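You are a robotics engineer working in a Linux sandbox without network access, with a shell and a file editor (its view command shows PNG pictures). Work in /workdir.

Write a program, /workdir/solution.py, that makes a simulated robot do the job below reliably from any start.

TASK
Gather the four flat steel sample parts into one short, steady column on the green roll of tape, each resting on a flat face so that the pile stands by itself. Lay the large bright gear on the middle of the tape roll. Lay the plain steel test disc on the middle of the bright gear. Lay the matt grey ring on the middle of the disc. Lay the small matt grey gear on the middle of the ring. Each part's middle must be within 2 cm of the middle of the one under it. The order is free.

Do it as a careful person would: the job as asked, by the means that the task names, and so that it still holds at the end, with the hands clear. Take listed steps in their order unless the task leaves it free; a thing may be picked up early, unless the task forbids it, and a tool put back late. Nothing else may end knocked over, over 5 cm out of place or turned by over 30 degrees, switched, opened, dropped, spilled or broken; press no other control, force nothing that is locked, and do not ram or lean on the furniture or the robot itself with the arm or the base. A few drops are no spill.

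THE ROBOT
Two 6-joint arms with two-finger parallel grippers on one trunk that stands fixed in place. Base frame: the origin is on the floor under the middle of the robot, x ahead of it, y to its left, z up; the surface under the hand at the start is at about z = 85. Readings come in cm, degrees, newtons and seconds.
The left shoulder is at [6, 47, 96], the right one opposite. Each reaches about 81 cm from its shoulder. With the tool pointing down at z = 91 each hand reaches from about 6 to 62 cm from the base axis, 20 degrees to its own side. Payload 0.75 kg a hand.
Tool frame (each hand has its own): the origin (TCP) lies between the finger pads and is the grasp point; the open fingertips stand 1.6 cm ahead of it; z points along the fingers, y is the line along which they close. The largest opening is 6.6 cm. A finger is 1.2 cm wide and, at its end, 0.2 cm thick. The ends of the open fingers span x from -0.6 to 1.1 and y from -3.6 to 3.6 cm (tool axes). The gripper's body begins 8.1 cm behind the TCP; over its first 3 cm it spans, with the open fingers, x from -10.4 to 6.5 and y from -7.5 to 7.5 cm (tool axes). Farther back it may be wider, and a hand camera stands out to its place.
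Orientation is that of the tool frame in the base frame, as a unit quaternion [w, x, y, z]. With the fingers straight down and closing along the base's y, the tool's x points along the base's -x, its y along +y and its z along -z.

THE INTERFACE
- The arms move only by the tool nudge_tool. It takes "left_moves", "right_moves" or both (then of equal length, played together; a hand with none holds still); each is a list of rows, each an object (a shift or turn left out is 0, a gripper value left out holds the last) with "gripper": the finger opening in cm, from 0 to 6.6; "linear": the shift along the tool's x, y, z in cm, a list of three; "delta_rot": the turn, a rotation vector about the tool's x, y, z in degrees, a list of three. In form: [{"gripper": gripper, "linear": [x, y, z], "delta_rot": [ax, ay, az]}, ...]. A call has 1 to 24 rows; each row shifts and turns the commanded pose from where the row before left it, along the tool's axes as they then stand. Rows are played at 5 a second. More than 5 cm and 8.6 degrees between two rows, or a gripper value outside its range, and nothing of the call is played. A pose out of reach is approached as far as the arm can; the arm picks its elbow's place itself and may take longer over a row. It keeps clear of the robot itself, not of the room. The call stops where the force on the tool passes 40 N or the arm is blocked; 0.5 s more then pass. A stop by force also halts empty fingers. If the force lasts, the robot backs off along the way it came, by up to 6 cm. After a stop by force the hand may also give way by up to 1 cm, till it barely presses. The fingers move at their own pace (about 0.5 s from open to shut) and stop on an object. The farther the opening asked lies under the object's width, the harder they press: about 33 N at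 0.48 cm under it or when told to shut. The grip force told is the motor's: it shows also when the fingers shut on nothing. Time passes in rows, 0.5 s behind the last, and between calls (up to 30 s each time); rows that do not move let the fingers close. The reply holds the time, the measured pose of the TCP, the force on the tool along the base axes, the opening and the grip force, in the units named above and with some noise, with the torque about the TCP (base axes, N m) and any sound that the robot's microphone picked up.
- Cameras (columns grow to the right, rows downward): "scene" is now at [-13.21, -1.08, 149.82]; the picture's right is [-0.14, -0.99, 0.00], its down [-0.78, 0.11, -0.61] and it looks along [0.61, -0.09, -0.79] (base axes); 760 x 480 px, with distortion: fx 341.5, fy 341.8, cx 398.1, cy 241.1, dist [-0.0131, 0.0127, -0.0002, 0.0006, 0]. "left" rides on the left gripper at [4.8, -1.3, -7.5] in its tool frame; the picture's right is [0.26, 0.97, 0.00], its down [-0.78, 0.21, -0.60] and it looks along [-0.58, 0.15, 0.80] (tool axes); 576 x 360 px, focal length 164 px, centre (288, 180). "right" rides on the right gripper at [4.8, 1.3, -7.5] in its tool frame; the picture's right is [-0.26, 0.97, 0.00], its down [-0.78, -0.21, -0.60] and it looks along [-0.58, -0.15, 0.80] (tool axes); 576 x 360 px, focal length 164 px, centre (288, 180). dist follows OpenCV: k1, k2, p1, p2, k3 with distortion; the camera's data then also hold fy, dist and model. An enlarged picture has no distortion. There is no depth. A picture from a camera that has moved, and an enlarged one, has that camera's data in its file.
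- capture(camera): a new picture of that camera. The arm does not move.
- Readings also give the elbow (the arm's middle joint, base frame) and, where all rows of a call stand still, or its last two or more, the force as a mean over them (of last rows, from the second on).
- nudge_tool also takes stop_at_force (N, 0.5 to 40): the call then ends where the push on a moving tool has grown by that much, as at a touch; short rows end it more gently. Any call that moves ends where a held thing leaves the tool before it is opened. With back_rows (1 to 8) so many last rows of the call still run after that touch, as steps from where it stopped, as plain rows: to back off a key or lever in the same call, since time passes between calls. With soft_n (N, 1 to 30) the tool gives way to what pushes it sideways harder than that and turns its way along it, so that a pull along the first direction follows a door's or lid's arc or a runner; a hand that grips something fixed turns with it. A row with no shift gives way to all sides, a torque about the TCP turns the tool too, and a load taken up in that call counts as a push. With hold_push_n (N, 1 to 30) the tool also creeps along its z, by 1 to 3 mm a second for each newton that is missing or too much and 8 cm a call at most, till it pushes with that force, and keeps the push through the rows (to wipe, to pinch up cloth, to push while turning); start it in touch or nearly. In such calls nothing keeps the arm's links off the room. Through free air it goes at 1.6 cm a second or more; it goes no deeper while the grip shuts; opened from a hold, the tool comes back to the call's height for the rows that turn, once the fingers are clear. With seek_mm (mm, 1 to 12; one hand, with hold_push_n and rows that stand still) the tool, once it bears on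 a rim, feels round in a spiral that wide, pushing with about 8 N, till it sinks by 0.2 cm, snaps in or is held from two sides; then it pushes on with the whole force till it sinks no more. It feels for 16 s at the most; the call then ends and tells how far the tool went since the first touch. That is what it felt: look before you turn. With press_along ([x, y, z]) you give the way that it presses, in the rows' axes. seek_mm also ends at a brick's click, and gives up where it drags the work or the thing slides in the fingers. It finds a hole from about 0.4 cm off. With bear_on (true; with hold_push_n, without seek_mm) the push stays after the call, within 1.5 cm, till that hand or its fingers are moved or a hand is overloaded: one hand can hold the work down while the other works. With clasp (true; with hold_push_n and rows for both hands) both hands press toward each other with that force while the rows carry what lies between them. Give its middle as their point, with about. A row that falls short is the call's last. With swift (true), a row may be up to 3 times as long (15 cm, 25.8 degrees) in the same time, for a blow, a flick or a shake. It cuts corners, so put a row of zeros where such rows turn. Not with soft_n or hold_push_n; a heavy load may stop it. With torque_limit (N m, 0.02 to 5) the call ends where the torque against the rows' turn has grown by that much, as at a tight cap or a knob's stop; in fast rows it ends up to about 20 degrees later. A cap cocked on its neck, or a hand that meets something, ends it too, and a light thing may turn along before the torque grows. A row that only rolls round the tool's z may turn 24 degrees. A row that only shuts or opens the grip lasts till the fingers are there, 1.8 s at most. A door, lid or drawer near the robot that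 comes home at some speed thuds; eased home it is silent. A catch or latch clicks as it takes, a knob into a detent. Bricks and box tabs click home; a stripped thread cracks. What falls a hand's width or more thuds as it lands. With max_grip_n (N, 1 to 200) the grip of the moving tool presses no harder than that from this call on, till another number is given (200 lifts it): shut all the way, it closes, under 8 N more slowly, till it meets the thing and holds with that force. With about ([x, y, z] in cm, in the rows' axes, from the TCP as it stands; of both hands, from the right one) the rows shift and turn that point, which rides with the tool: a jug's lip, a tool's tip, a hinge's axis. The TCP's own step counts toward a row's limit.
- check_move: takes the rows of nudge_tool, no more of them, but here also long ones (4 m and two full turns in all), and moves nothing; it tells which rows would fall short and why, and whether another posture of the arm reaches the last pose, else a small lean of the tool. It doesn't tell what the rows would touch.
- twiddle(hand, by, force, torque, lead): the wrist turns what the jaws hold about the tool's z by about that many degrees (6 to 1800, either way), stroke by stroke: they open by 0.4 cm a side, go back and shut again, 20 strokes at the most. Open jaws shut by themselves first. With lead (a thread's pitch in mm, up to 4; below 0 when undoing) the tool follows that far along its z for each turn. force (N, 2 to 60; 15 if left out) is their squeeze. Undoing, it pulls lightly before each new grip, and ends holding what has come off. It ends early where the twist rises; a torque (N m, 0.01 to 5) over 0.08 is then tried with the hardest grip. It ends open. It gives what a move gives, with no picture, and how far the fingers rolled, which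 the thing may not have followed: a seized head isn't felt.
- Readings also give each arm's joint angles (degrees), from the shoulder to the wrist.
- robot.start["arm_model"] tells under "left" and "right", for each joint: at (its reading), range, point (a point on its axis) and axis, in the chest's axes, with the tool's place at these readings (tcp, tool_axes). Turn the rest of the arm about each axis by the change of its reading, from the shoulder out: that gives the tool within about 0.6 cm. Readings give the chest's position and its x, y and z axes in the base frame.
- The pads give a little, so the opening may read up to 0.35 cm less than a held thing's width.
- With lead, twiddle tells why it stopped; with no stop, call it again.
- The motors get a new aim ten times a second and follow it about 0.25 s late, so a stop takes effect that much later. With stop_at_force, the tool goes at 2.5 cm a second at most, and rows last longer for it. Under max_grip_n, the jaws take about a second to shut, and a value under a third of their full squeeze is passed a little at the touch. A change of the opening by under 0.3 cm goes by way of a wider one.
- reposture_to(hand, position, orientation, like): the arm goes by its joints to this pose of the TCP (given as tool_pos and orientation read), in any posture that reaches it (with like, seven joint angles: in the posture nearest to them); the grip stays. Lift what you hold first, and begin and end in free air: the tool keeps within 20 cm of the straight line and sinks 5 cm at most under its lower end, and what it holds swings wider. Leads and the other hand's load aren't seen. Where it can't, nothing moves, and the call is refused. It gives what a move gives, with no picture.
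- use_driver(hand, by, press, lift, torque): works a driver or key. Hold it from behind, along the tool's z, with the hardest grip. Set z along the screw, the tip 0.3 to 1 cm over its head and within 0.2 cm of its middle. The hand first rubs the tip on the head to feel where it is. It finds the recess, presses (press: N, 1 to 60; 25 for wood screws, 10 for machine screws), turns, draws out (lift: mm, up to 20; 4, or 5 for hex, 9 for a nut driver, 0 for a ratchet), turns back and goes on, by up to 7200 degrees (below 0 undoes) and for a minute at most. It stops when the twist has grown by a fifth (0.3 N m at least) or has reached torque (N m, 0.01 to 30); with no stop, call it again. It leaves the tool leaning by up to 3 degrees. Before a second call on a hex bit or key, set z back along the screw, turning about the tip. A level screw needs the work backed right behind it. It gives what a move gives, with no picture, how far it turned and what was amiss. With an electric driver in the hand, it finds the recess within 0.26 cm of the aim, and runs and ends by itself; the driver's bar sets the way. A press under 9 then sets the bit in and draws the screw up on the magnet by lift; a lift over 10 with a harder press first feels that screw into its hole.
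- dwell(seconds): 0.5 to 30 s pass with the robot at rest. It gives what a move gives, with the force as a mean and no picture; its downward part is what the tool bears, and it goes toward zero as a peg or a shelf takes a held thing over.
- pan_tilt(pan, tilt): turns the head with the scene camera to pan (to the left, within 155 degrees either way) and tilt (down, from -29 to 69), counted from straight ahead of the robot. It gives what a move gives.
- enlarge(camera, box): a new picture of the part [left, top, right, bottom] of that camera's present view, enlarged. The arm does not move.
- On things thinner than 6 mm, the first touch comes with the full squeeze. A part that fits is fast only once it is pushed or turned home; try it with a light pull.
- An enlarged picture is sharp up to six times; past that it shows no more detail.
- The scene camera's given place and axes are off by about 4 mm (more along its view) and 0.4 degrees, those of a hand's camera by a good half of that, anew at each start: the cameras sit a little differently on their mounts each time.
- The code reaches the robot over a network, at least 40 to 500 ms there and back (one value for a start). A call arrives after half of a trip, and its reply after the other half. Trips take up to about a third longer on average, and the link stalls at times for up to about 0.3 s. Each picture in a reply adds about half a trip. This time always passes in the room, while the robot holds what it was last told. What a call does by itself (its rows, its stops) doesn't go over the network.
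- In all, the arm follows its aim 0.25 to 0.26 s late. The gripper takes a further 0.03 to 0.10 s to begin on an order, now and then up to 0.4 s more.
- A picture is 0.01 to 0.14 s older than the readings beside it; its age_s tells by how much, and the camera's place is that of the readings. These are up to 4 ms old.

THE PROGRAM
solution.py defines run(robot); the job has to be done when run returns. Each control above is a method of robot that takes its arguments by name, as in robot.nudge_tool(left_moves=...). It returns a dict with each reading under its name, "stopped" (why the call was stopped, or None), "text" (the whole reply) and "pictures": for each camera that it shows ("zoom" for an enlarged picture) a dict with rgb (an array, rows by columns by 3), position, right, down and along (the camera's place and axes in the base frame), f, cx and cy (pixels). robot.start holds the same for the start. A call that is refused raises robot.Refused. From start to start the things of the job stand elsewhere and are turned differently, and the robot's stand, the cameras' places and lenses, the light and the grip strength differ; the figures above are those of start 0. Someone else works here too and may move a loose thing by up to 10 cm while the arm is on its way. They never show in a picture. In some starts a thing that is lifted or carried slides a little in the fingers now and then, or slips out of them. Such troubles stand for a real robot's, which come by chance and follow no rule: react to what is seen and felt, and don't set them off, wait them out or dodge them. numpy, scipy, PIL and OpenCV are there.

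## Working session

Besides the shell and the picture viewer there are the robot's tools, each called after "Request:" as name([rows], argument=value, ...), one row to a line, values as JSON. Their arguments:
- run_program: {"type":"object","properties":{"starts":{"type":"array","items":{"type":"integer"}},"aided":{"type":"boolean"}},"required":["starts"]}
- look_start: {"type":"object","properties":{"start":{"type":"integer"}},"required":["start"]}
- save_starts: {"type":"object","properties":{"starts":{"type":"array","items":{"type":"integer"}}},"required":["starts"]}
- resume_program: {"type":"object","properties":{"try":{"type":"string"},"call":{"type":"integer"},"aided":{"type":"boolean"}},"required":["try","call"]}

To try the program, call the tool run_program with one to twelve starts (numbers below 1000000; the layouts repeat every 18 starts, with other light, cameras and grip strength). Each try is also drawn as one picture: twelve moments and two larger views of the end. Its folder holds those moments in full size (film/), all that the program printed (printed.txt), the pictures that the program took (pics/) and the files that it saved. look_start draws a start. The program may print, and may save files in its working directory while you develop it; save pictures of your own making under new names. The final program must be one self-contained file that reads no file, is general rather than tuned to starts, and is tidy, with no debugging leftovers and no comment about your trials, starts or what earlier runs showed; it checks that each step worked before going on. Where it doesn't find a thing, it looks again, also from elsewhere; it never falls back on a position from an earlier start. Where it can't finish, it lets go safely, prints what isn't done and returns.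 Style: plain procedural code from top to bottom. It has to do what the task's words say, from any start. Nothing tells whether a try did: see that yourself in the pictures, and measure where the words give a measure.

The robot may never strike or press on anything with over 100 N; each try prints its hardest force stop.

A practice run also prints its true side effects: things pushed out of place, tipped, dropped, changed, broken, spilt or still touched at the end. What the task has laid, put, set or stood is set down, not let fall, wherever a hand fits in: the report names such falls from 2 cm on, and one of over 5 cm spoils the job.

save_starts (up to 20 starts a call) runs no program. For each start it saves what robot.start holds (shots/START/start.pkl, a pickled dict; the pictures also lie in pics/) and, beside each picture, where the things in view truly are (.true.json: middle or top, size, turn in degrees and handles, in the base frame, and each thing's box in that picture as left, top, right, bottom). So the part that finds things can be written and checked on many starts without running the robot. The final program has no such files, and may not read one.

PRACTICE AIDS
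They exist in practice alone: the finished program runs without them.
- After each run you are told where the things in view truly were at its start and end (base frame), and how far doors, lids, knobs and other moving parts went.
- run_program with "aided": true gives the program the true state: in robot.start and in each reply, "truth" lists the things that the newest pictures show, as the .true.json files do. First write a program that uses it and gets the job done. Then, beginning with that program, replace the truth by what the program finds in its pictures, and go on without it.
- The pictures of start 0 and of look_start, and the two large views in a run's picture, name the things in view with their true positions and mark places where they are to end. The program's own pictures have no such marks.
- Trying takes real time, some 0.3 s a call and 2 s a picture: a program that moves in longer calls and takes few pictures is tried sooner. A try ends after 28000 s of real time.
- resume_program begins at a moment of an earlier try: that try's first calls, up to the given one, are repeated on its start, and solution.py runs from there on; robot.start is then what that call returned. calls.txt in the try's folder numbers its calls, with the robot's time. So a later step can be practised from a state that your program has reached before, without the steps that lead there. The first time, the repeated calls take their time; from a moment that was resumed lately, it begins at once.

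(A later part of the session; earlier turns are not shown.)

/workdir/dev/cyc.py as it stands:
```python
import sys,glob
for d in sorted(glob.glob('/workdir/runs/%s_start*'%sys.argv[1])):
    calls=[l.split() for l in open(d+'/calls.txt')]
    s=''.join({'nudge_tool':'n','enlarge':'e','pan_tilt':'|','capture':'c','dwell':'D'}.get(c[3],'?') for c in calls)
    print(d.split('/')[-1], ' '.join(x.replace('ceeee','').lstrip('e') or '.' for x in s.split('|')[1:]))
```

Request:
run_program(starts=[200,201,202,203,204,205,206,207,208,209,210,211])

```text
start 200: the program ran to its end; ended at 187 s after 122 calls; force stops 0; side effects: none; picture: runs/036_start200/film.png
truly, at the start (base frame, cm): bright gear middle [27.3, -27.6, 85.5], turned -174.0 degrees; insulating tape middle [45.0, -6.0, 85.9], turned -90.0 degrees; test disc middle [42.2, -21.1, 85.2], turned 172.0 degrees; matt ring middle [36.9, 18.2, 85.6], turned 61.0 degrees; matt gear middle [33.5, -13.7, 85.5], turned 171.0 degrees; nut middle [55.0, -16.0, 85.4], turned -90.0 degrees; finished parts tray middle [56.3, 11.0, 86.1], turned -90.0 degrees; test disc tray middle [58.5, -41.0, 85.9], turned -90.0 degrees; start button middle [78.4, -34.5, 92.5], slid to -0.0 (shut 0.0, open 0.4); stop button middle [78.4, -41.5, 92.5], slid to -0.0 (shut 0.0, open 0.4)
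truly, at the end (base frame, cm): bright gear middle [45.0, -6.0, 87.4], turned -170.0 degrees; insulating tape middle [45.0, -6.0, 85.9], turned -90.0 degrees; test disc middle [45.0, -6.1, 88.1], turned -178.0 degrees; matt ring middle [44.9, -5.9, 89.0], turned 50.0 degrees; matt gear middle [45.1, -6.0, 90.1], turned 162.0 degrees; raw parts tray middle [56.5, 40.0, 86.1], turned -90.0 degrees; test disc tray middle [58.5, -41.0, 85.9], turned -90.0 degrees; nail brush middle [55.0, 62.0, 86.7], turned -10.0 degrees; reject tray middle [58.0, -65.0, 86.5], turned -90.0 degrees; nut middle [55.0, -16.0, 85.4], turned -90.0 degrees; pressure knob middle [55.5, 80.0, 99.3], turned to 240.0 degrees (shut 0.0, open 320.0); stop button middle [78.4, -41.5, 92.5], slid to -0.0 (shut 0.0, open 0.4); zero count button middle [78.4, -48.5, 92.5], slid to -0.0 (shut 0.0, open 0.4); finished parts tray middle [56.3, 11.0, 86.1], turned -90.0 degrees; start button middle [78.4, -34.5, 92.5], slid to -0.0 (shut 0.0, open 0.4); cell lamp switch middle [78.2, -55.5, 92.7], turned to 90.0 degrees (shut 0.0, open 90.0)
truly, parts that move: start button slides from 0 (shut) to 4 (open) mm: -0 at the start, -0 to -0 on the way, -0 at the end; stop button slides from 0 (shut) to 4 (open) mm: -0 at the start, -0 to -0 on the way, -0 at the end; zero count button slides from 0 (shut) to 4 (open) mm: -0 at the start, -0 to -0 on the way, -0 at the end; cell lamp switch turns from 0 (shut) to 90 (open) degrees: 90 at the start, 90 to 90 on the way, 90 at the end; pressure knob turns from 0 (shut) to 320 (open) degrees: 240 at the start, 240 to 240 on the way, 240 at the end; main switch turns from 0 (shut) to 90 (open) degrees: 90 at the start, 90 to 90 on the way, 90 at the end; reset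 button slides from 0 (shut) to 4 (open) mm: -0 at the start, -0 to -0 on the way, -0 at the end; time dial turns from 0 (shut) to 135 (open) degrees: 45 at the start, 45 to 45 on the way, 45 at the end
The column stands on the tape.

start 201: the program ran to its end; ended at 200 s after 135 calls; force stops 0; side effects: none; picture: runs/036_start201/film.png
truly, at the start (base frame, cm): bright gear middle [39.9, -22.2, 85.5], turned 10.0 degrees; insulating tape middle [50.0, -1.0, 85.9], turned -90.0 degrees; test disc middle [44.5, -15.2, 85.2], turned 52.0 degrees; matt ring middle [36.4, 19.2, 85.6], turned 146.0 degrees; matt gear middle [42.1, 4.5, 85.5], turned 83.0 degrees; nut middle [60.0, -11.0, 85.4], turned -90.0 degrees; finished parts tray middle [61.3, 16.0, 86.1], turned -90.0 degrees; test disc tray middle [63.5, -36.0, 85.9], turned -90.0 degrees
truly, at the end (base frame, cm): bright gear middle [50.1, -0.9, 87.4], turned 6.0 degrees; insulating tape middle [50.0, -1.0, 85.9], turned -90.0 degrees; test disc middle [50.0, -1.0, 88.1], turned 59.0 degrees; matt ring middle [49.7, -0.8, 89.0], turned 142.0 degrees; matt gear middle [49.9, -0.9, 90.1], turned 85.0 degrees; raw parts tray middle [61.5, 45.0, 86.1], turned -90.0 degrees; test disc tray middle [63.5, -36.0, 85.9], turned -90.0 degrees; reject tray middle [63.0, -60.0, 86.5], turned -90.0 degrees; nail brush middle [60.0, 67.0, 86.7], turned -10.0 degrees; finished parts tray middle [61.3, 16.0, 86.1], turned -90.0 degrees; rubber stamp middle [63.0, -75.0, 88.9], turned -82.0 degrees; nut middle [60.0, -11.0, 85.4], turned -90.0 degrees; zero count button middle [83.3, -43.5, 92.5], slid to -0.0 (shut 0.0, open 0.4); cell lamp switch middle [83.2, -50.5, 92.7],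 turned to 90.0 degrees (shut 0.0, open 90.0)
truly, parts that move: zero count button slides from 0 (shut) to 4 (open) mm: -0 at the start, -0 to -0 on the way, -0 at the end; cell lamp switch turns from 0 (shut) to 90 (open) degrees: 90 at the start, 90 to 90 on the way, 90 at the end; stop button slides from 0 (shut) to 4 (open) mm: -0 at the start, -0 to -0 on the way, -0 at the end; start button slides from 0 (shut) to 4 (open) mm: -0 at the start, -0 to -0 on the way, -0 at the end
The column stands on the tape.

start 202: the program ran to its end; ended at 162 s after 118 calls; force stops 0; side effects: none; picture: runs/036_start202/film.png
truly, at the start (base frame, cm): bright gear middle [28.8, -15.1, 85.5], turned 175.0 degrees; insulating tape middle [45.0, -1.0, 85.9], turned -90.0 degrees; test disc middle [28.7, 1.0, 85.2], turned 169.0 degrees; matt ring middle [43.4, 20.9, 85.6], turned 141.0 degrees; matt gear middle [37.5, 6.3, 85.5], turned 165.0 degrees; nut middle [55.0, -11.0, 85.4], turned -90.0 degrees; finished parts tray middle [56.3, 16.0, 86.1], turned -90.0 degrees; test disc tray middle [58.5, -36.0, 85.9], turned -90.0 degrees
truly, at the end (base frame, cm): bright gear middle [45.1, -0.9, 87.4], turned 161.0 degrees; insulating tape middle [45.0, -1.0, 85.9], turned -90.0 degrees; test disc middle [45.1, -1.0, 88.1], turned 154.0 degrees; matt ring middle [44.9, -1.1, 89.0], turned 125.0 degrees; matt gear middle [45.0, -0.9, 90.1], turned 167.0 degrees; raw parts tray middle [56.5, 45.0, 86.1], turned -90.0 degrees; test disc tray middle [58.5, -36.0, 85.9], turned -90.0 degrees; reject tray middle [58.0, -60.0, 86.5], turned -90.0 degrees; nail brush middle [55.0, 67.0, 86.7], turned -10.0 degrees; finished parts tray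 middle [56.3, 16.0, 86.1], turned -90.0 degrees; rubber stamp middle [58.0, -75.0, 88.9], turned -82.0 degrees; zero count button middle [78.3, -43.5, 92.5], slid to -0.0 (shut 0.0, open 0.4); nut middle [55.0, -11.0, 85.4], turned -90.0 degrees; cell lamp switch middle [78.2, -50.5, 92.7], turned to 90.0 degrees (shut 0.0, open 90.0); stop button middle [78.3, -36.5, 92.5], slid to -0.0 (shut 0.0, open 0.4); reset button middle [78.3, -57.5, 92.5], slid to -0.0 (shut 0.0, open 0.4)
truly, parts that move: zero count button slides from 0 (shut) to 4 (open) mm: -0 at the start, -0 to -0 on the way, -0 at the end; cell lamp switch turns from 0 (shut) to 90 (open) degrees: 90 at the start, 90 to 90 on the way, 90 at the end; stop button slides from 0 (shut) to 4 (open) mm: -0 at the start, -0 to -0 on the way, -0 at the end; reset button slides from 0 (shut) to 4 (open) mm: -0 at the start, -0 to -0 on the way, -0 at the end; pressure knob turns from 0 (shut) to 320 (open) degrees: 240 at the start, 240 to 240 on the way, 240 at the end; start button slides from 0 (shut) to 4 (open) mm: -0 at the start, -0 to -0 on the way, -0 at the end; top tool cabinet drawer slides from 0 (shut) to 375 (open) mm: 0 at the start, 0 to 0 on the way, 0 at the end
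The column stands on the tape.

start 203: the program ran to its end; ended at 176 s after 126 calls; force stops 0; side effects: none; picture: runs/036_start203/film.png
truly, at the start (base frame, cm): bright gear middle [38.8, -21.3, 85.5], turned 123.0 degrees; insulating tape middle [45.0, -1.0, 85.9], turned -90.0 degrees; test disc middle [29.8, -2.6, 85.2], turned -87.0 degrees; matt ring middle [34.8, 23.0, 85.6], turned 150.0 degrees; matt gear middle [27.1, 11.9, 85.5], turned 130.0 degrees; finished parts tray middle [56.3, 16.0, 86.1], turned -90.0 degrees; nut middle [55.0, -11.0, 85.4], turned -90.0 degrees; test disc tray middle [58.5, -36.0, 85.9], turned -90.0 degrees; raw parts tray middle [56.5, 45.0, 86.1], turned -90.0 degrees
truly, at the end (base frame, cm): bright gear middle [45.1, -0.9, 87.4], turned 134.0 degrees; insulating tape middle [45.0, -1.0, 85.9], turned -90.0 degrees; test disc middle [45.2, -0.9, 88.1], turned -99.0 degrees; matt ring middle [44.9, -0.8, 89.0], turned 132.0 degrees; matt gear middle [44.9, -0.9, 90.1], turned 137.0 degrees; raw parts tray middle [56.5, 45.0, 86.1], turned -90.0 degrees; test disc tray middle [58.5, -36.0, 85.9], turned -90.0 degrees; reject tray middle [58.0, -60.0, 86.5], turned -90.0 degrees; nail brush middle [55.0, 67.0, 86.7], turned -10.0 degrees; finished parts tray middle [56.3, 16.0, 86.1], turned -90.0 degrees; rubber stamp middle [58.0, -75.0, 88.9], turned -82.0 degrees; zero count button middle [78.4, -43.5, 92.5], slid to -0.0 (shut 0.0, open 0.4); nut middle [55.0, -11.0, 85.4], turned -90.0 degrees; cell lamp switch middle [78.2, -50.5, 92.7], turned to 90.0 degrees (shut 0.0, open 90.0); stop button middle [78.4, -36.5, 92.5], slid to -0.0 (shut 0.0, open 0.4); reset button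 middle [78.4, -57.5, 92.5], slid to -0.0 (shut 0.0, open 0.4)
truly, parts that move: pressure knob turns from 0 (shut) to 320 (open) degrees: 240 at the start, 240 to 240 on the way, 240 at the end; zero count button slides from 0 (shut) to 4 (open) mm: -0 at the start, -0 to -0 on the way, -0 at the end; cell lamp switch turns from 0 (shut) to 90 (open) degrees: 90 at the start, 90 to 90 on the way, 90 at the end; stop button slides from 0 (shut) to 4 (open) mm: -0 at the start, -0 to -0 on the way, -0 at the end; reset button slides from 0 (shut) to 4 (open) mm: -0 at the start, -0 to -0 on the way, -0 at the end; start button slides from 0 (shut) to 4 (open) mm: -0 at the start, -0 to -0 on the way, -0 at the end; top tool cabinet drawer slides from 0 (shut) to 375 (open) mm: 0 at the start, 0 to 0 on the way, 0 at the end
The column stands on the tape.

start 204: the program ran to its end; ended at 204 s after 133 calls; force stops 0; side effects: none; picture: runs/036_start204/film.png
truly, at the start (base frame, cm): bright gear middle [40.6, -31.4, 85.5], turned -102.0 degrees; insulating tape middle [45.0, -6.0, 85.9], turned -90.0 degrees; test disc middle [35.2, -21.6, 85.2], turned -68.0 degrees; matt ring middle [46.1, 1.8, 85.6], turned 63.0 degrees; matt gear middle [34.6, -1.8, 85.5], turned 148.0 degrees; finished parts tray middle [56.3, 11.0, 86.1], turned -90.0 degrees; nut middle [55.0, -16.0, 85.4], turned -90.0 degrees; test disc tray middle [58.5, -41.0, 85.9], turned -90.0 degrees
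truly, at the end (base frame, cm): bright gear middle [45.1, -5.9, 87.4], turned -73.0 degrees; insulating tape middle [45.0, -6.0, 85.9], turned -90.0 degrees; test disc middle [45.0, -5.9, 88.1], turned -72.0 degrees; matt ring middle [44.7, -5.8, 89.0], turned 70.0 degrees; matt gear middle [45.0, -5.9, 90.1], turned 138.0 degrees; raw parts tray middle [56.5, 40.0, 86.1], turned -90.0 degrees; test disc tray middle [58.5, -41.0, 85.9], turned -90.0 degrees; nail brush middle [55.0, 62.0, 86.7], turned -10.0 degrees; reject tray middle [58.0, -65.0, 86.5], turned -90.0 degrees; nut middle [55.0, -16.0, 85.4], turned -90.0 degrees; stop button middle [78.3, -41.5, 92.5], slid to -0.0 (shut 0.0, open 0.4); zero count button middle [78.3, -48.5, 92.5], slid to -0.0 (shut 0.0, open 0.4); finished parts tray middle [56.3, 11.0, 86.1], turned -90.0 degrees; start button middle [78.3, -34.5, 92.5], slid to -0.0 (shut 0.0, open 0.4); cell lamp switch middle [78.2, -55.5, 92.7], turned to 90.0 degrees (shut 0.0, open 90.0); rubber stamp middle [58.0, -80.0, 88.9], turned -82.0 degrees
truly, parts that move: stop button slides from 0 (shut) to 4 (open) mm: -0 at the start, -0 to -0 on the way, -0 at the end; zero count button slides from 0 (shut) to 4 (open) mm: -0 at the start, -0 to -0 on the way, -0 at the end; start button slides from 0 (shut) to 4 (open) mm: -0 at the start, -0 to -0 on the way, -0 at the end; cell lamp switch turns from 0 (shut) to 90 (open) degrees: 90 at the start, 90 to 90 on the way, 90 at the end; main switch turns from 0 (shut) to 90 (open) degrees: 90 at the start, 90 to 90 on the way, 90 at the end; pressure knob turns from 0 (shut) to 320 (open) degrees: 240 at the start, 240 to 240 on the way, 240 at the end; reset button slides from 0 (shut)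 to 4 (open) mm: -0 at the start, -0 to -0 on the way, -0 at the end; time dial turns from 0 (shut) to 135 (open) degrees: 45 at the start, 45 to 45 on the way, 45 at the end
The column stands on the tape.

start 205: the program ran to its end; ended at 221 s after 132 calls; force stops 0; side effects: none; picture: runs/036_start205/film.png
truly, at the start (base frame, cm): bright gear middle [36.0, -22.8, 85.5], turned -168.0 degrees; insulating tape middle [50.0, -1.0, 85.9], turned -90.0 degrees; test disc middle [49.0, -13.3, 85.2], turned -61.0 degrees; matt ring middle [49.6, 23.5, 85.6], turned -90.0 degrees; matt gear middle [38.7, 6.9, 85.5], turned -176.0 degrees; nut middle [60.0, -11.0, 85.4], turned -90.0 degrees; finished parts tray middle [61.3, 16.0, 86.1], turned -90.0 degrees; test disc tray middle [63.5, -36.0, 85.9], turned -90.0 degrees
truly, at the end (base frame, cm): bright gear middle [50.2, -1.0, 87.4], turned -156.0 degrees; insulating tape middle [50.0, -1.0, 85.9], turned -90.0 degrees; test disc middle [50.5, -0.9, 88.1], turned -53.0 degrees; matt ring middle [50.3, -1.0, 89.0], turned -110.0 degrees; matt gear middle [50.2, -1.2, 90.1], turned 161.0 degrees; raw parts tray middle [61.5, 45.0, 86.1], turned -90.0 degrees; test disc tray middle [63.5, -36.0, 85.9], turned -90.0 degrees; reject tray middle [63.0, -60.0, 86.5], turned -90.0 degrees; nail brush middle [60.0, 67.0, 86.7], turned -10.0 degrees; finished parts tray middle [61.3, 16.0, 86.1], turned -90.0 degrees; rubber stamp middle [63.0, -75.0, 88.9], turned -82.0 degrees; nut middle [60.0, -11.0, 85.4], turned -90.0 degrees; zero count button middle [83.4, -43.5, 92.5], slid to -0.0 (shut 0.0, open 0.4); cell lamp switch middle [83.2, -50.5, 92.7], turned to 90.0 degrees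 (shut 0.0, open 90.0); top tool cabinet drawer middle [46.3, -68.0, 63.8], slid to 0.0 (shut 0.0, open 37.5); stop button middle [83.4, -36.5, 92.5], slid to -0.0 (shut 0.0, open 0.4)
truly, parts that move: zero count button slides from 0 (shut) to 4 (open) mm: -0 at the start, -0 to -0 on the way, -0 at the end; cell lamp switch turns from 0 (shut) to 90 (open) degrees: 90 at the start, 90 to 90 on the way, 90 at the end; top tool cabinet drawer slides from 0 (shut) to 375 (open) mm: 0 at the start, 0 to 0 on the way, 0 at the end; stop button slides from 0 (shut) to 4 (open) mm: -0 at the start, -0 to -0 on the way, -0 at the end; start button slides from 0 (shut) to 4 (open) mm: -0 at the start, -0 to -0 on the way, -0 at the end; main switch turns from 0 (shut) to 90 (open) degrees: 90 at the start, 90 to 90 on the way, 90 at the end
The column stands on the tape.

start 206: the program ran to its end; ended at 218 s after 115 calls; force stops 0; side effects: none; picture: runs/036_start206/film.png
truly, at the start (base frame, cm): bright gear middle [36.8, -30.2, 85.5], turned 179.0 degrees; insulating tape middle [45.0, -1.0, 85.9], turned -90.0 degrees; test disc middle [34.7, -2.7, 85.2], turned 3.0 degrees; matt ring middle [28.9, 6.0, 85.6], turned -93.0 degrees; matt gear middle [31.5, 16.1, 85.5], turned -179.0 degrees; finished parts tray middle [56.3, 16.0, 86.1], turned -90.0 degrees; nut middle [55.0, -11.0, 85.4], turned -90.0 degrees; raw parts tray middle [56.5, 45.0, 86.1], turned -90.0 degrees
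truly, at the end (base frame, cm): bright gear middle [45.1, -0.8, 87.4], turned -155.0 degrees; insulating tape middle [45.0, -1.0, 85.9], turned -90.0 degrees; test disc middle [45.0, -0.9, 88.1], turned -3.0 degrees; matt ring middle [44.9, -0.9, 89.0], turned -109.0 degrees; matt gear middle [45.1, -1.0, 90.1], turned -176.0 degrees; raw parts tray middle [56.5, 45.0, 86.1], turned -90.0 degrees; test disc tray middle [58.5, -36.0, 85.9], turned -90.0 degrees; reject tray middle [58.0, -60.0, 86.5], turned -90.0 degrees; nail brush middle [55.0, 67.0, 86.7], turned -10.0 degrees; finished parts tray middle [56.3, 16.0, 86.1], turned -90.0 degrees; rubber stamp middle [58.0, -75.0, 88.9], turned -82.0 degrees; nut middle [55.0, -11.0, 85.4], turned -90.0 degrees; zero count button middle [78.4, -43.5, 92.5], slid to -0.0 (shut 0.0, open 0.4); cell lamp switch middle [78.2, -50.5, 92.7], turned to 90.0 degrees (shut 0.0, open 90.0); stop button middle [78.4, -36.5, 92.5], slid to -0.0 (shut 0.0, open 0.4); reset button middle [78.4, -57.5, 92.5], slid to -0.0 (shut 0.0, open 0.4)
truly, parts that move: pressure knob turns from 0 (shut) to 320 (open) degrees: 240 at the start, 240 to 240 on the way, 240 at the end; zero count button slides from 0 (shut) to 4 (open) mm: -0 at the start, -0 to -0 on the way, -0 at the end; cell lamp switch turns from 0 (shut) to 90 (open) degrees: 90 at the start, 90 to 90 on the way, 90 at the end; stop button slides from 0 (shut) to 4 (open) mm: -0 at the start, -0 to -0 on the way, -0 at the end; reset button slides from 0 (shut) to 4 (open) mm: -0 at the start, -0 to -0 on the way, -0 at the end; start button slides from 0 (shut) to 4 (open) mm: -0 at the start, -0 to -0 on the way, -0 at the end; top tool cabinet drawer slides from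 0 (shut) to 375 (open) mm: 0 at the start, 0 to 0 on the way, 0 at the end; amplitude dial turns from 0 (shut) to 90 (open) degrees: 90 at the start, 90 to 90 on the way, 90 at the end
The column stands on the tape.

start 207: the program ran to its end; ended at 185 s after 133 calls; force stops 0; side effects: none; picture: runs/036_start207/film.png
truly, at the start (base frame, cm): bright gear middle [43.7, -26.9, 85.5], turned -10.0 degrees; insulating tape middle [50.0, -1.0, 85.9], turned -90.0 degrees; test disc middle [33.1, 0.3, 85.2], turned 89.0 degrees; matt ring middle [37.9, 14.9, 85.6], turned -180.0 degrees; matt gear middle [40.2, 4.1, 85.5], turned 138.0 degrees; nut middle [60.0, -11.0, 85.4], turned -90.0 degrees; finished parts tray middle [61.3, 16.0, 86.1], turned -90.0 degrees; test disc tray middle [63.5, -36.0, 85.9], turned -90.0 degrees
truly, at the end (base frame, cm): bright gear middle [50.0, -1.0, 87.4], turned 12.0 degrees; insulating tape middle [50.0, -1.0, 85.9], turned -90.0 degrees; test disc middle [49.9, -1.1, 88.1], turned 75.0 degrees; matt ring middle [49.7, -0.9, 89.0], turned 178.0 degrees; matt gear middle [49.8, -0.8, 90.1], turned 129.0 degrees; raw parts tray middle [61.5, 45.0, 86.1], turned -90.0 degrees; test disc tray middle [63.5, -36.0, 85.9], turned -90.0 degrees; reject tray middle [63.0, -60.0, 86.5], turned -90.0 degrees; nail brush middle [60.0, 67.0, 86.7], turned -10.0 degrees; finished parts tray middle [61.3, 16.0, 86.1], turned -90.0 degrees; rubber stamp middle [63.0, -75.0, 88.9], turned -82.0 degrees; nut middle [60.0, -11.0, 85.4], turned -90.0 degrees; zero count button middle [83.4, -43.5, 92.5], slid to -0.0 (shut 0.0, open 0.4); top tool cabinet drawer middle [46.3, -68.0, 63.8], slid to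 0.0 (shut 0.0, open 37.5); cell lamp switch middle [83.2, -50.5, 92.7], turned to 90.0 degrees (shut 0.0, open 90.0); stop button middle [83.4, -36.5, 92.5], slid to -0.0 (shut 0.0, open 0.4)
truly, parts that move: zero count button slides from 0 (shut) to 4 (open) mm: -0 at the start, -0 to -0 on the way, -0 at the end; cell lamp switch turns from 0 (shut) to 90 (open) degrees: 90 at the start, 90 to 90 on the way, 90 at the end; top tool cabinet drawer slides from 0 (shut) to 375 (open) mm: 0 at the start, 0 to 0 on the way, 0 at the end; stop button slides from 0 (shut) to 4 (open) mm: -0 at the start, -0 to -0 on the way, -0 at the end; start button slides from 0 (shut) to 4 (open) mm: -0 at the start, -0 to -0 on the way, -0 at the end
The column stands on the tape.

start 208: the program ran to its end; ended at 208 s after 143 calls; force stops 0; side effects: none; picture: runs/036_start208/film.png
truly, at the start (base frame, cm): bright gear middle [42.5, -8.8, 85.5], turned -140.0 degrees; insulating tape middle [45.0, -1.0, 85.9], turned -90.0 degrees; test disc middle [30.4, -12.9, 85.2], turned 107.0 degrees; matt ring middle [33.7, 26.5, 85.6], turned 109.0 degrees; matt gear middle [42.3, 9.2, 85.5], turned -42.0 degrees; nut middle [55.0, -11.0, 85.4], turned -90.0 degrees; finished parts tray middle [56.3, 16.0, 86.1], turned -90.0 degrees; test disc tray middle [58.5, -36.0, 85.9], turned -90.0 degrees
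truly, at the end (base frame, cm): bright gear middle [45.1, -1.2, 87.4], turned -138.0 degrees; insulating tape middle [45.0, -1.0, 85.9], turned -90.0 degrees; test disc middle [45.3, -1.1, 88.1], turned 100.0 degrees; matt ring middle [45.1, -1.1, 89.0], turned 97.0 degrees; matt gear middle [45.2, -1.2, 90.1], turned -45.0 degrees; raw parts tray middle [56.5, 45.0, 86.1], turned -90.0 degrees; test disc tray middle [58.5, -36.0, 85.9], turned -90.0 degrees; reject tray middle [58.0, -60.0, 86.5], turned -90.0 degrees; nail brush middle [55.0, 67.0, 86.7], turned -10.0 degrees; finished parts tray middle [56.3, 16.0, 86.1], turned -90.0 degrees; rubber stamp middle [58.0, -75.0, 88.9], turned -82.0 degrees; zero count button middle [78.4, -43.5, 92.5], slid to -0.0 (shut 0.0, open 0.4); nut middle [55.0, -11.0, 85.4], turned -90.0 degrees; cell lamp switch middle [78.2, -50.5, 92.7], turned to 90.0 degrees (shut 0.0, open 90.0); stop button middle [78.4, -36.5, 92.5], slid to -0.0 (shut 0.0, open 0.4); reset button middle [78.4, -57.5, 92.5], slid to -0.0 (shut 0.0, open 0.4)
truly, parts that move: zero count button slides from 0 (shut) to 4 (open) mm: -0 at the start, -0 to -0 on the way, -0 at the end; stop button slides from 0 (shut) to 4 (open) mm: -0 at the start, -0 to -0 on the way, -0 at the end; start button slides from 0 (shut) to 4 (open) mm: -0 at the start, -0 to -0 on the way, -0 at the end; top tool cabinet drawer slides from 0 (shut) to 375 (open) mm: 0 at the start, 0 to 0 on the way, 0 at the end; amplitude dial turns from 0 (shut) to 90 (open) degrees: 90 at the start, 90 to 90 on the way, 90 at the end; cell lamp switch turns from 0 (shut) to 90 (open) degrees: 90 at the start, 90 to 90 on the way, 90 at the end; reset button slides from 0 (shut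) to 4 (open) mm: -0 at the start, -0 to -0 on the way, -0 at the end; pressure knob turns from 0 (shut) to 320 (open) degrees: 240 at the start, 240 to 240 on the way, 240 at the end
The column stands on the tape.

start 209: the program ran to its end; ended at 232 s after 151 calls; force stops 0; side effects: none; picture: runs/036_start209/film.png
truly, at the start (base frame, cm): bright gear middle [49.1, -8.8, 85.5], turned 121.0 degrees; insulating tape middle [45.0, -1.0, 85.9], turned -90.0 degrees; test disc middle [28.6, 0.9, 85.2], turned 123.0 degrees; matt ring middle [35.1, 4.7, 85.6], turned 2.0 degrees; matt gear middle [44.1, 7.4, 85.5], turned 84.0 degrees; rubber stamp middle [58.0, -75.0, 88.9], turned -82.0 degrees; finished parts tray middle [56.3, 16.0, 86.1], turned -90.0 degrees; reject tray middle [58.0, -60.0, 86.5], turned -90.0 degrees; job card pad middle [57.0, -86.0, 85.4], turned -93.0 degrees; nut middle [55.0, -11.0, 85.4], turned -90.0 degrees; top tool cabinet drawer middle [41.3, -68.0, 63.8], slid to 0.0 (shut 0.0, open 37.5); steel shaft middle [54.6, -103.6, 89.5], turned -90.0 degrees; raw parts tray middle [56.5, 45.0, 86.1], turned -90.0 degrees; steel shaft middle [58.6, -104.0, 89.5], turned -90.0 degrees; test button middle [73.8, -79.5, 89.3], slid to -0.0 (shut 0.0, open 0.4); shaft rack middle [58.5, -104.0, 87.5], turned -90.0 degrees
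truly, at the end (base frame, cm): bright gear middle [45.1, -0.9, 87.4], turned 117.0 degrees; insulating tape middle [45.0, -1.0, 85.9], turned -90.0 degrees; test disc middle [45.1, -0.8, 88.1], turned 101.0 degrees; matt ring middle [45.1, -0.9, 89.0], turned -18.0 degrees; matt gear middle [45.1, -1.1, 90.1], turned 60.0 degrees; raw parts tray middle [56.5, 45.0, 86.1], turned -90.0 degrees; test disc tray middle [58.5, -36.0, 85.9], turned -90.0 degrees; reject tray middle [58.0, -60.0, 86.5], turned -90.0 degrees; nail brush middle [55.0, 67.0, 86.7], turned -10.0 degrees; finished parts tray middle [56.3, 16.0, 86.1], turned -90.0 degrees; rubber stamp middle [58.0, -75.0, 88.9], turned -82.0 degrees; zero count button middle [78.4, -43.5, 92.5], slid to -0.0 (shut 0.0, open 0.4); nut middle [55.0, -11.0, 85.4], turned -90.0 degrees; cell lamp switch middle [78.2, -50.5, 92.7], turned to 90.0 degrees (shut 0.0, open 90.0); stop button middle [78.4, -36.5, 92.5], slid to -0.0 (shut 0.0, open 0.4); reset button middle [78.4, -57.5, 92.5], slid to -0.0 (shut 0.0, open 0.4)
truly, parts that move: top tool cabinet drawer slides from 0 (shut) to 375 (open) mm: 0 at the start, 0 to 0 on the way, 0 at the end; test button slides from 0 (shut) to 4 (open) mm: -0 at the start, -0 to -0 on the way, -0 at the end; pressure knob turns from 0 (shut) to 320 (open) degrees: 240 at the start, 240 to 240 on the way, 240 at the end; zero count button slides from 0 (shut) to 4 (open) mm: -0 at the start, -0 to -0 on the way, -0 at the end; cell lamp switch turns from 0 (shut) to 90 (open) degrees: 90 at the start, 90 to 90 on the way, 90 at the end; stop button slides from 0 (shut) to 4 (open) mm: -0 at the start, -0 to -0 on the way, -0 at the end; reset button slides from 0 (shut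) to 4 (open) mm: -0 at the start, -0 to -0 on the way, -0 at the end; start button slides from 0 (shut) to 4 (open) mm: -0 at the start, -0 to -0 on the way, -0 at the end
The column stands on the tape.

start 210: the program ran to its end; ended at 224 s after 143 calls; force stops 0; side effects: none; picture: runs/036_start210/film.png
truly, at the start (base frame, cm): bright gear middle [27.8, -5.2, 85.5], turned -57.0 degrees; insulating tape middle [45.0, -1.0, 85.9], turned -90.0 degrees; test disc middle [27.0, -16.8, 85.2], turned -147.0 degrees; matt ring middle [28.6, 23.5, 85.6], turned 45.0 degrees; matt gear middle [33.5, 5.1, 85.5], turned 13.0 degrees; finished parts tray middle [56.3, 16.0, 86.1], turned -90.0 degrees; nut middle [55.0, -11.0, 85.4], turned -90.0 degrees; raw parts tray middle [56.5, 45.0, 86.1], turned -90.0 degrees
truly, at the end (base frame, cm): bright gear middle [45.2, -0.9, 87.4], turned -70.0 degrees; insulating tape middle [45.1, -1.0, 85.9], turned -90.0 degrees; test disc middle [45.2, -0.9, 88.1], turned 59.0 degrees; matt ring middle [45.1, -0.8, 89.0], turned 35.0 degrees; matt gear middle [45.2, -0.8, 90.1], turned -3.0 degrees; raw parts tray middle [56.5, 45.0, 86.1], turned -90.0 degrees; test disc tray middle [58.5, -36.0, 85.9], turned -90.0 degrees; reject tray middle [58.0, -60.0, 86.5], turned -90.0 degrees; nail brush middle [55.0, 67.0, 86.7], turned -10.0 degrees; finished parts tray middle [56.3, 16.0, 86.1], turned -90.0 degrees; rubber stamp middle [58.0, -75.0, 88.9], turned -82.0 degrees; zero count button middle [78.3, -43.5, 92.5], slid to -0.0 (shut 0.0, open 0.4); cell lamp switch middle [78.2, -50.5, 92.7], turned to 90.0 degrees (shut 0.0, open 90.0); nut middle [55.0, -11.0, 85.4], turned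 -90.0 degrees; stop button middle [78.3, -36.5, 92.5], slid to -0.0 (shut 0.0, open 0.4); reset button middle [78.3, -57.5, 92.5], slid to -0.0 (shut 0.0, open 0.4)
truly, parts that move: pressure knob turns from 0 (shut) to 320 (open) degrees: 240 at the start, 240 to 240 on the way, 240 at the end; zero count button slides from 0 (shut) to 4 (open) mm: -0 at the start, -0 to -0 on the way, -0 at the end; cell lamp switch turns from 0 (shut) to 90 (open) degrees: 90 at the start, 90 to 90 on the way, 90 at the end; stop button slides from 0 (shut) to 4 (open) mm: -0 at the start, -0 to -0 on the way, -0 at the end; reset button slides from 0 (shut) to 4 (open) mm: -0 at the start, -0 to -0 on the way, -0 at the end; start button slides from 0 (shut) to 4 (open) mm: -0 at the start, -0 to -0 on the way, -0 at the end; top tool cabinet drawer slides from 0 (shut) to 375 (open) mm: 0 at the start, 0 to 0 on the way, 0 at the end
The column stands on the tape.

start 211: the program ran to its end; ended at 188 s after 115 calls; force stops 0; side effects: none; picture: runs/036_start211/film.png
truly, at the start (base frame, cm): bright gear middle [31.8, -17.1, 85.5], turned 149.0 degrees; insulating tape middle [45.0, -6.0, 85.9], turned -90.0 degrees; test disc middle [46.1, -20.0, 85.2], turned 23.0 degrees; matt ring middle [34.4, 10.3, 85.6], turned 66.0 degrees; matt gear middle [32.9, -1.1, 85.5], turned -85.0 degrees; finished parts tray middle [56.3, 11.0, 86.1], turned -90.0 degrees; nut middle [55.0, -16.0, 85.4], turned -90.0 degrees; raw parts tray middle [56.5, 40.0, 86.1], turned -90.0 degrees
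truly, at the end (base frame, cm): bright gear middle [45.0, -5.9, 87.4], turned 147.0 degrees; insulating tape middle [45.0, -6.0, 85.9], turned -90.0 degrees; test disc middle [45.0, -5.8, 88.1], turned 36.0 degrees; matt ring middle [44.8, -5.9, 89.0], turned 53.0 degrees; matt gear middle [45.0, -5.8, 90.1], turned -98.0 degrees; raw parts tray middle [56.5, 40.0, 86.1], turned -90.0 degrees; test disc tray middle [58.5, -41.0, 85.9], turned -90.0 degrees; nail brush middle [55.0, 62.0, 86.7], turned -10.0 degrees; reject tray middle [58.0, -65.0, 86.5], turned -90.0 degrees; nut middle [55.0, -16.0, 85.4], turned -90.0 degrees; stop button middle [78.4, -41.5, 92.5], slid to -0.0 (shut 0.0, open 0.4); zero count button middle [78.4, -48.5, 92.5], slid to -0.0 (shut 0.0, open 0.4); finished parts tray middle [56.3, 11.0, 86.1], turned -90.0 degrees; start button middle [78.4, -34.5, 92.5], slid to -0.0 (shut 0.0, open 0.4); cell lamp switch middle [78.2, -55.5, 92.7], turned to 90.0 degrees (shut 0.0, open 90.0); rubber stamp middle [58.0, -80.0, 88.9], turned -82.0 degrees
truly, parts that move: pressure knob turns from 0 (shut) to 320 (open) degrees: 240 at the start, 240 to 240 on the way, 240 at the end; start button slides from 0 (shut) to 4 (open) mm: -0 at the start, -0 to -0 on the way, -0 at the end; cell lamp switch turns from 0 (shut) to 90 (open) degrees: 90 at the start, 90 to 90 on the way, 90 at the end; time dial turns from 0 (shut) to 135 (open) degrees: 45 at the start, 45 to 45 on the way, 45 at the end; stop button slides from 0 (shut) to 4 (open) mm: -0 at the start, -0 to -0 on the way, -0 at the end; zero count button slides from 0 (shut) to 4 (open) mm: -0 at the start, -0 to -0 on the way, -0 at the end; main switch turns from 0 (shut) to 90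 (open) degrees: 90 at the start, 90 to 90 on the way, 90 at the end
The column stands on the tape.
```

```bash
cd /workdir/dev; python3 cyc.py 036
```

```text
036_start200 nenenenennnenenenn nenenenenenennnenenenn nenenenennenenenenn nenenenenenennnenenenenn .
036_start201 nenenn nenenenennenenenenn nenenenenenennnenenenenn nenenenenenennnenenenn nenenenennenenenenn .
036_start202 nenenenennenenenenn nenenenenenennenenenenn nenenenennenenenenn nenenenenennenenenn .
036_start203 nenenenennenenenn nenenenenennenenenenn nenenn nenenenennnenenenn nenenenennenenenenn .
036_start204 nenenenennenenenenn nenenn nenenenenenennnenenenn nenenenenenennenenenn nenenenenennenenenn .
036_start205 nenenenenennenenenn nenenenenenennnenenenn nenenenenenennenenenenn nenenn nenenenennenenenn .
036_start206 nenenenennnenenenenn nenenenennenenenenn nenenenennenenenenn nenenenennenenenenn .
036_start207 nenn nenenenennnenenenenn nenenenenenennnenenenenn nenenenenennenenenenn nenenenennenenenenn .
036_start208 nenenenennnn nenenenenenennenenenenn nenenenenenennnenenenenn nenenenennnenenenn nenenenenennenenenenn .
036_start209 nenenenenenennnenenenenn nenenenenenennnenenenn nenenenenenennnnn nenenenenenennnenenenenn nenenenennenenenenn .
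036_start210 nenenenenennenenenenn nenenenennnn nenenenenenennnenenenenn nenenenennnenenenenenn nenenenennenenenenn .
036_start211 nenenenennenenenenn nenenenenenennnenenenn nenenenennenenenn nenenenennenenenenn .
```

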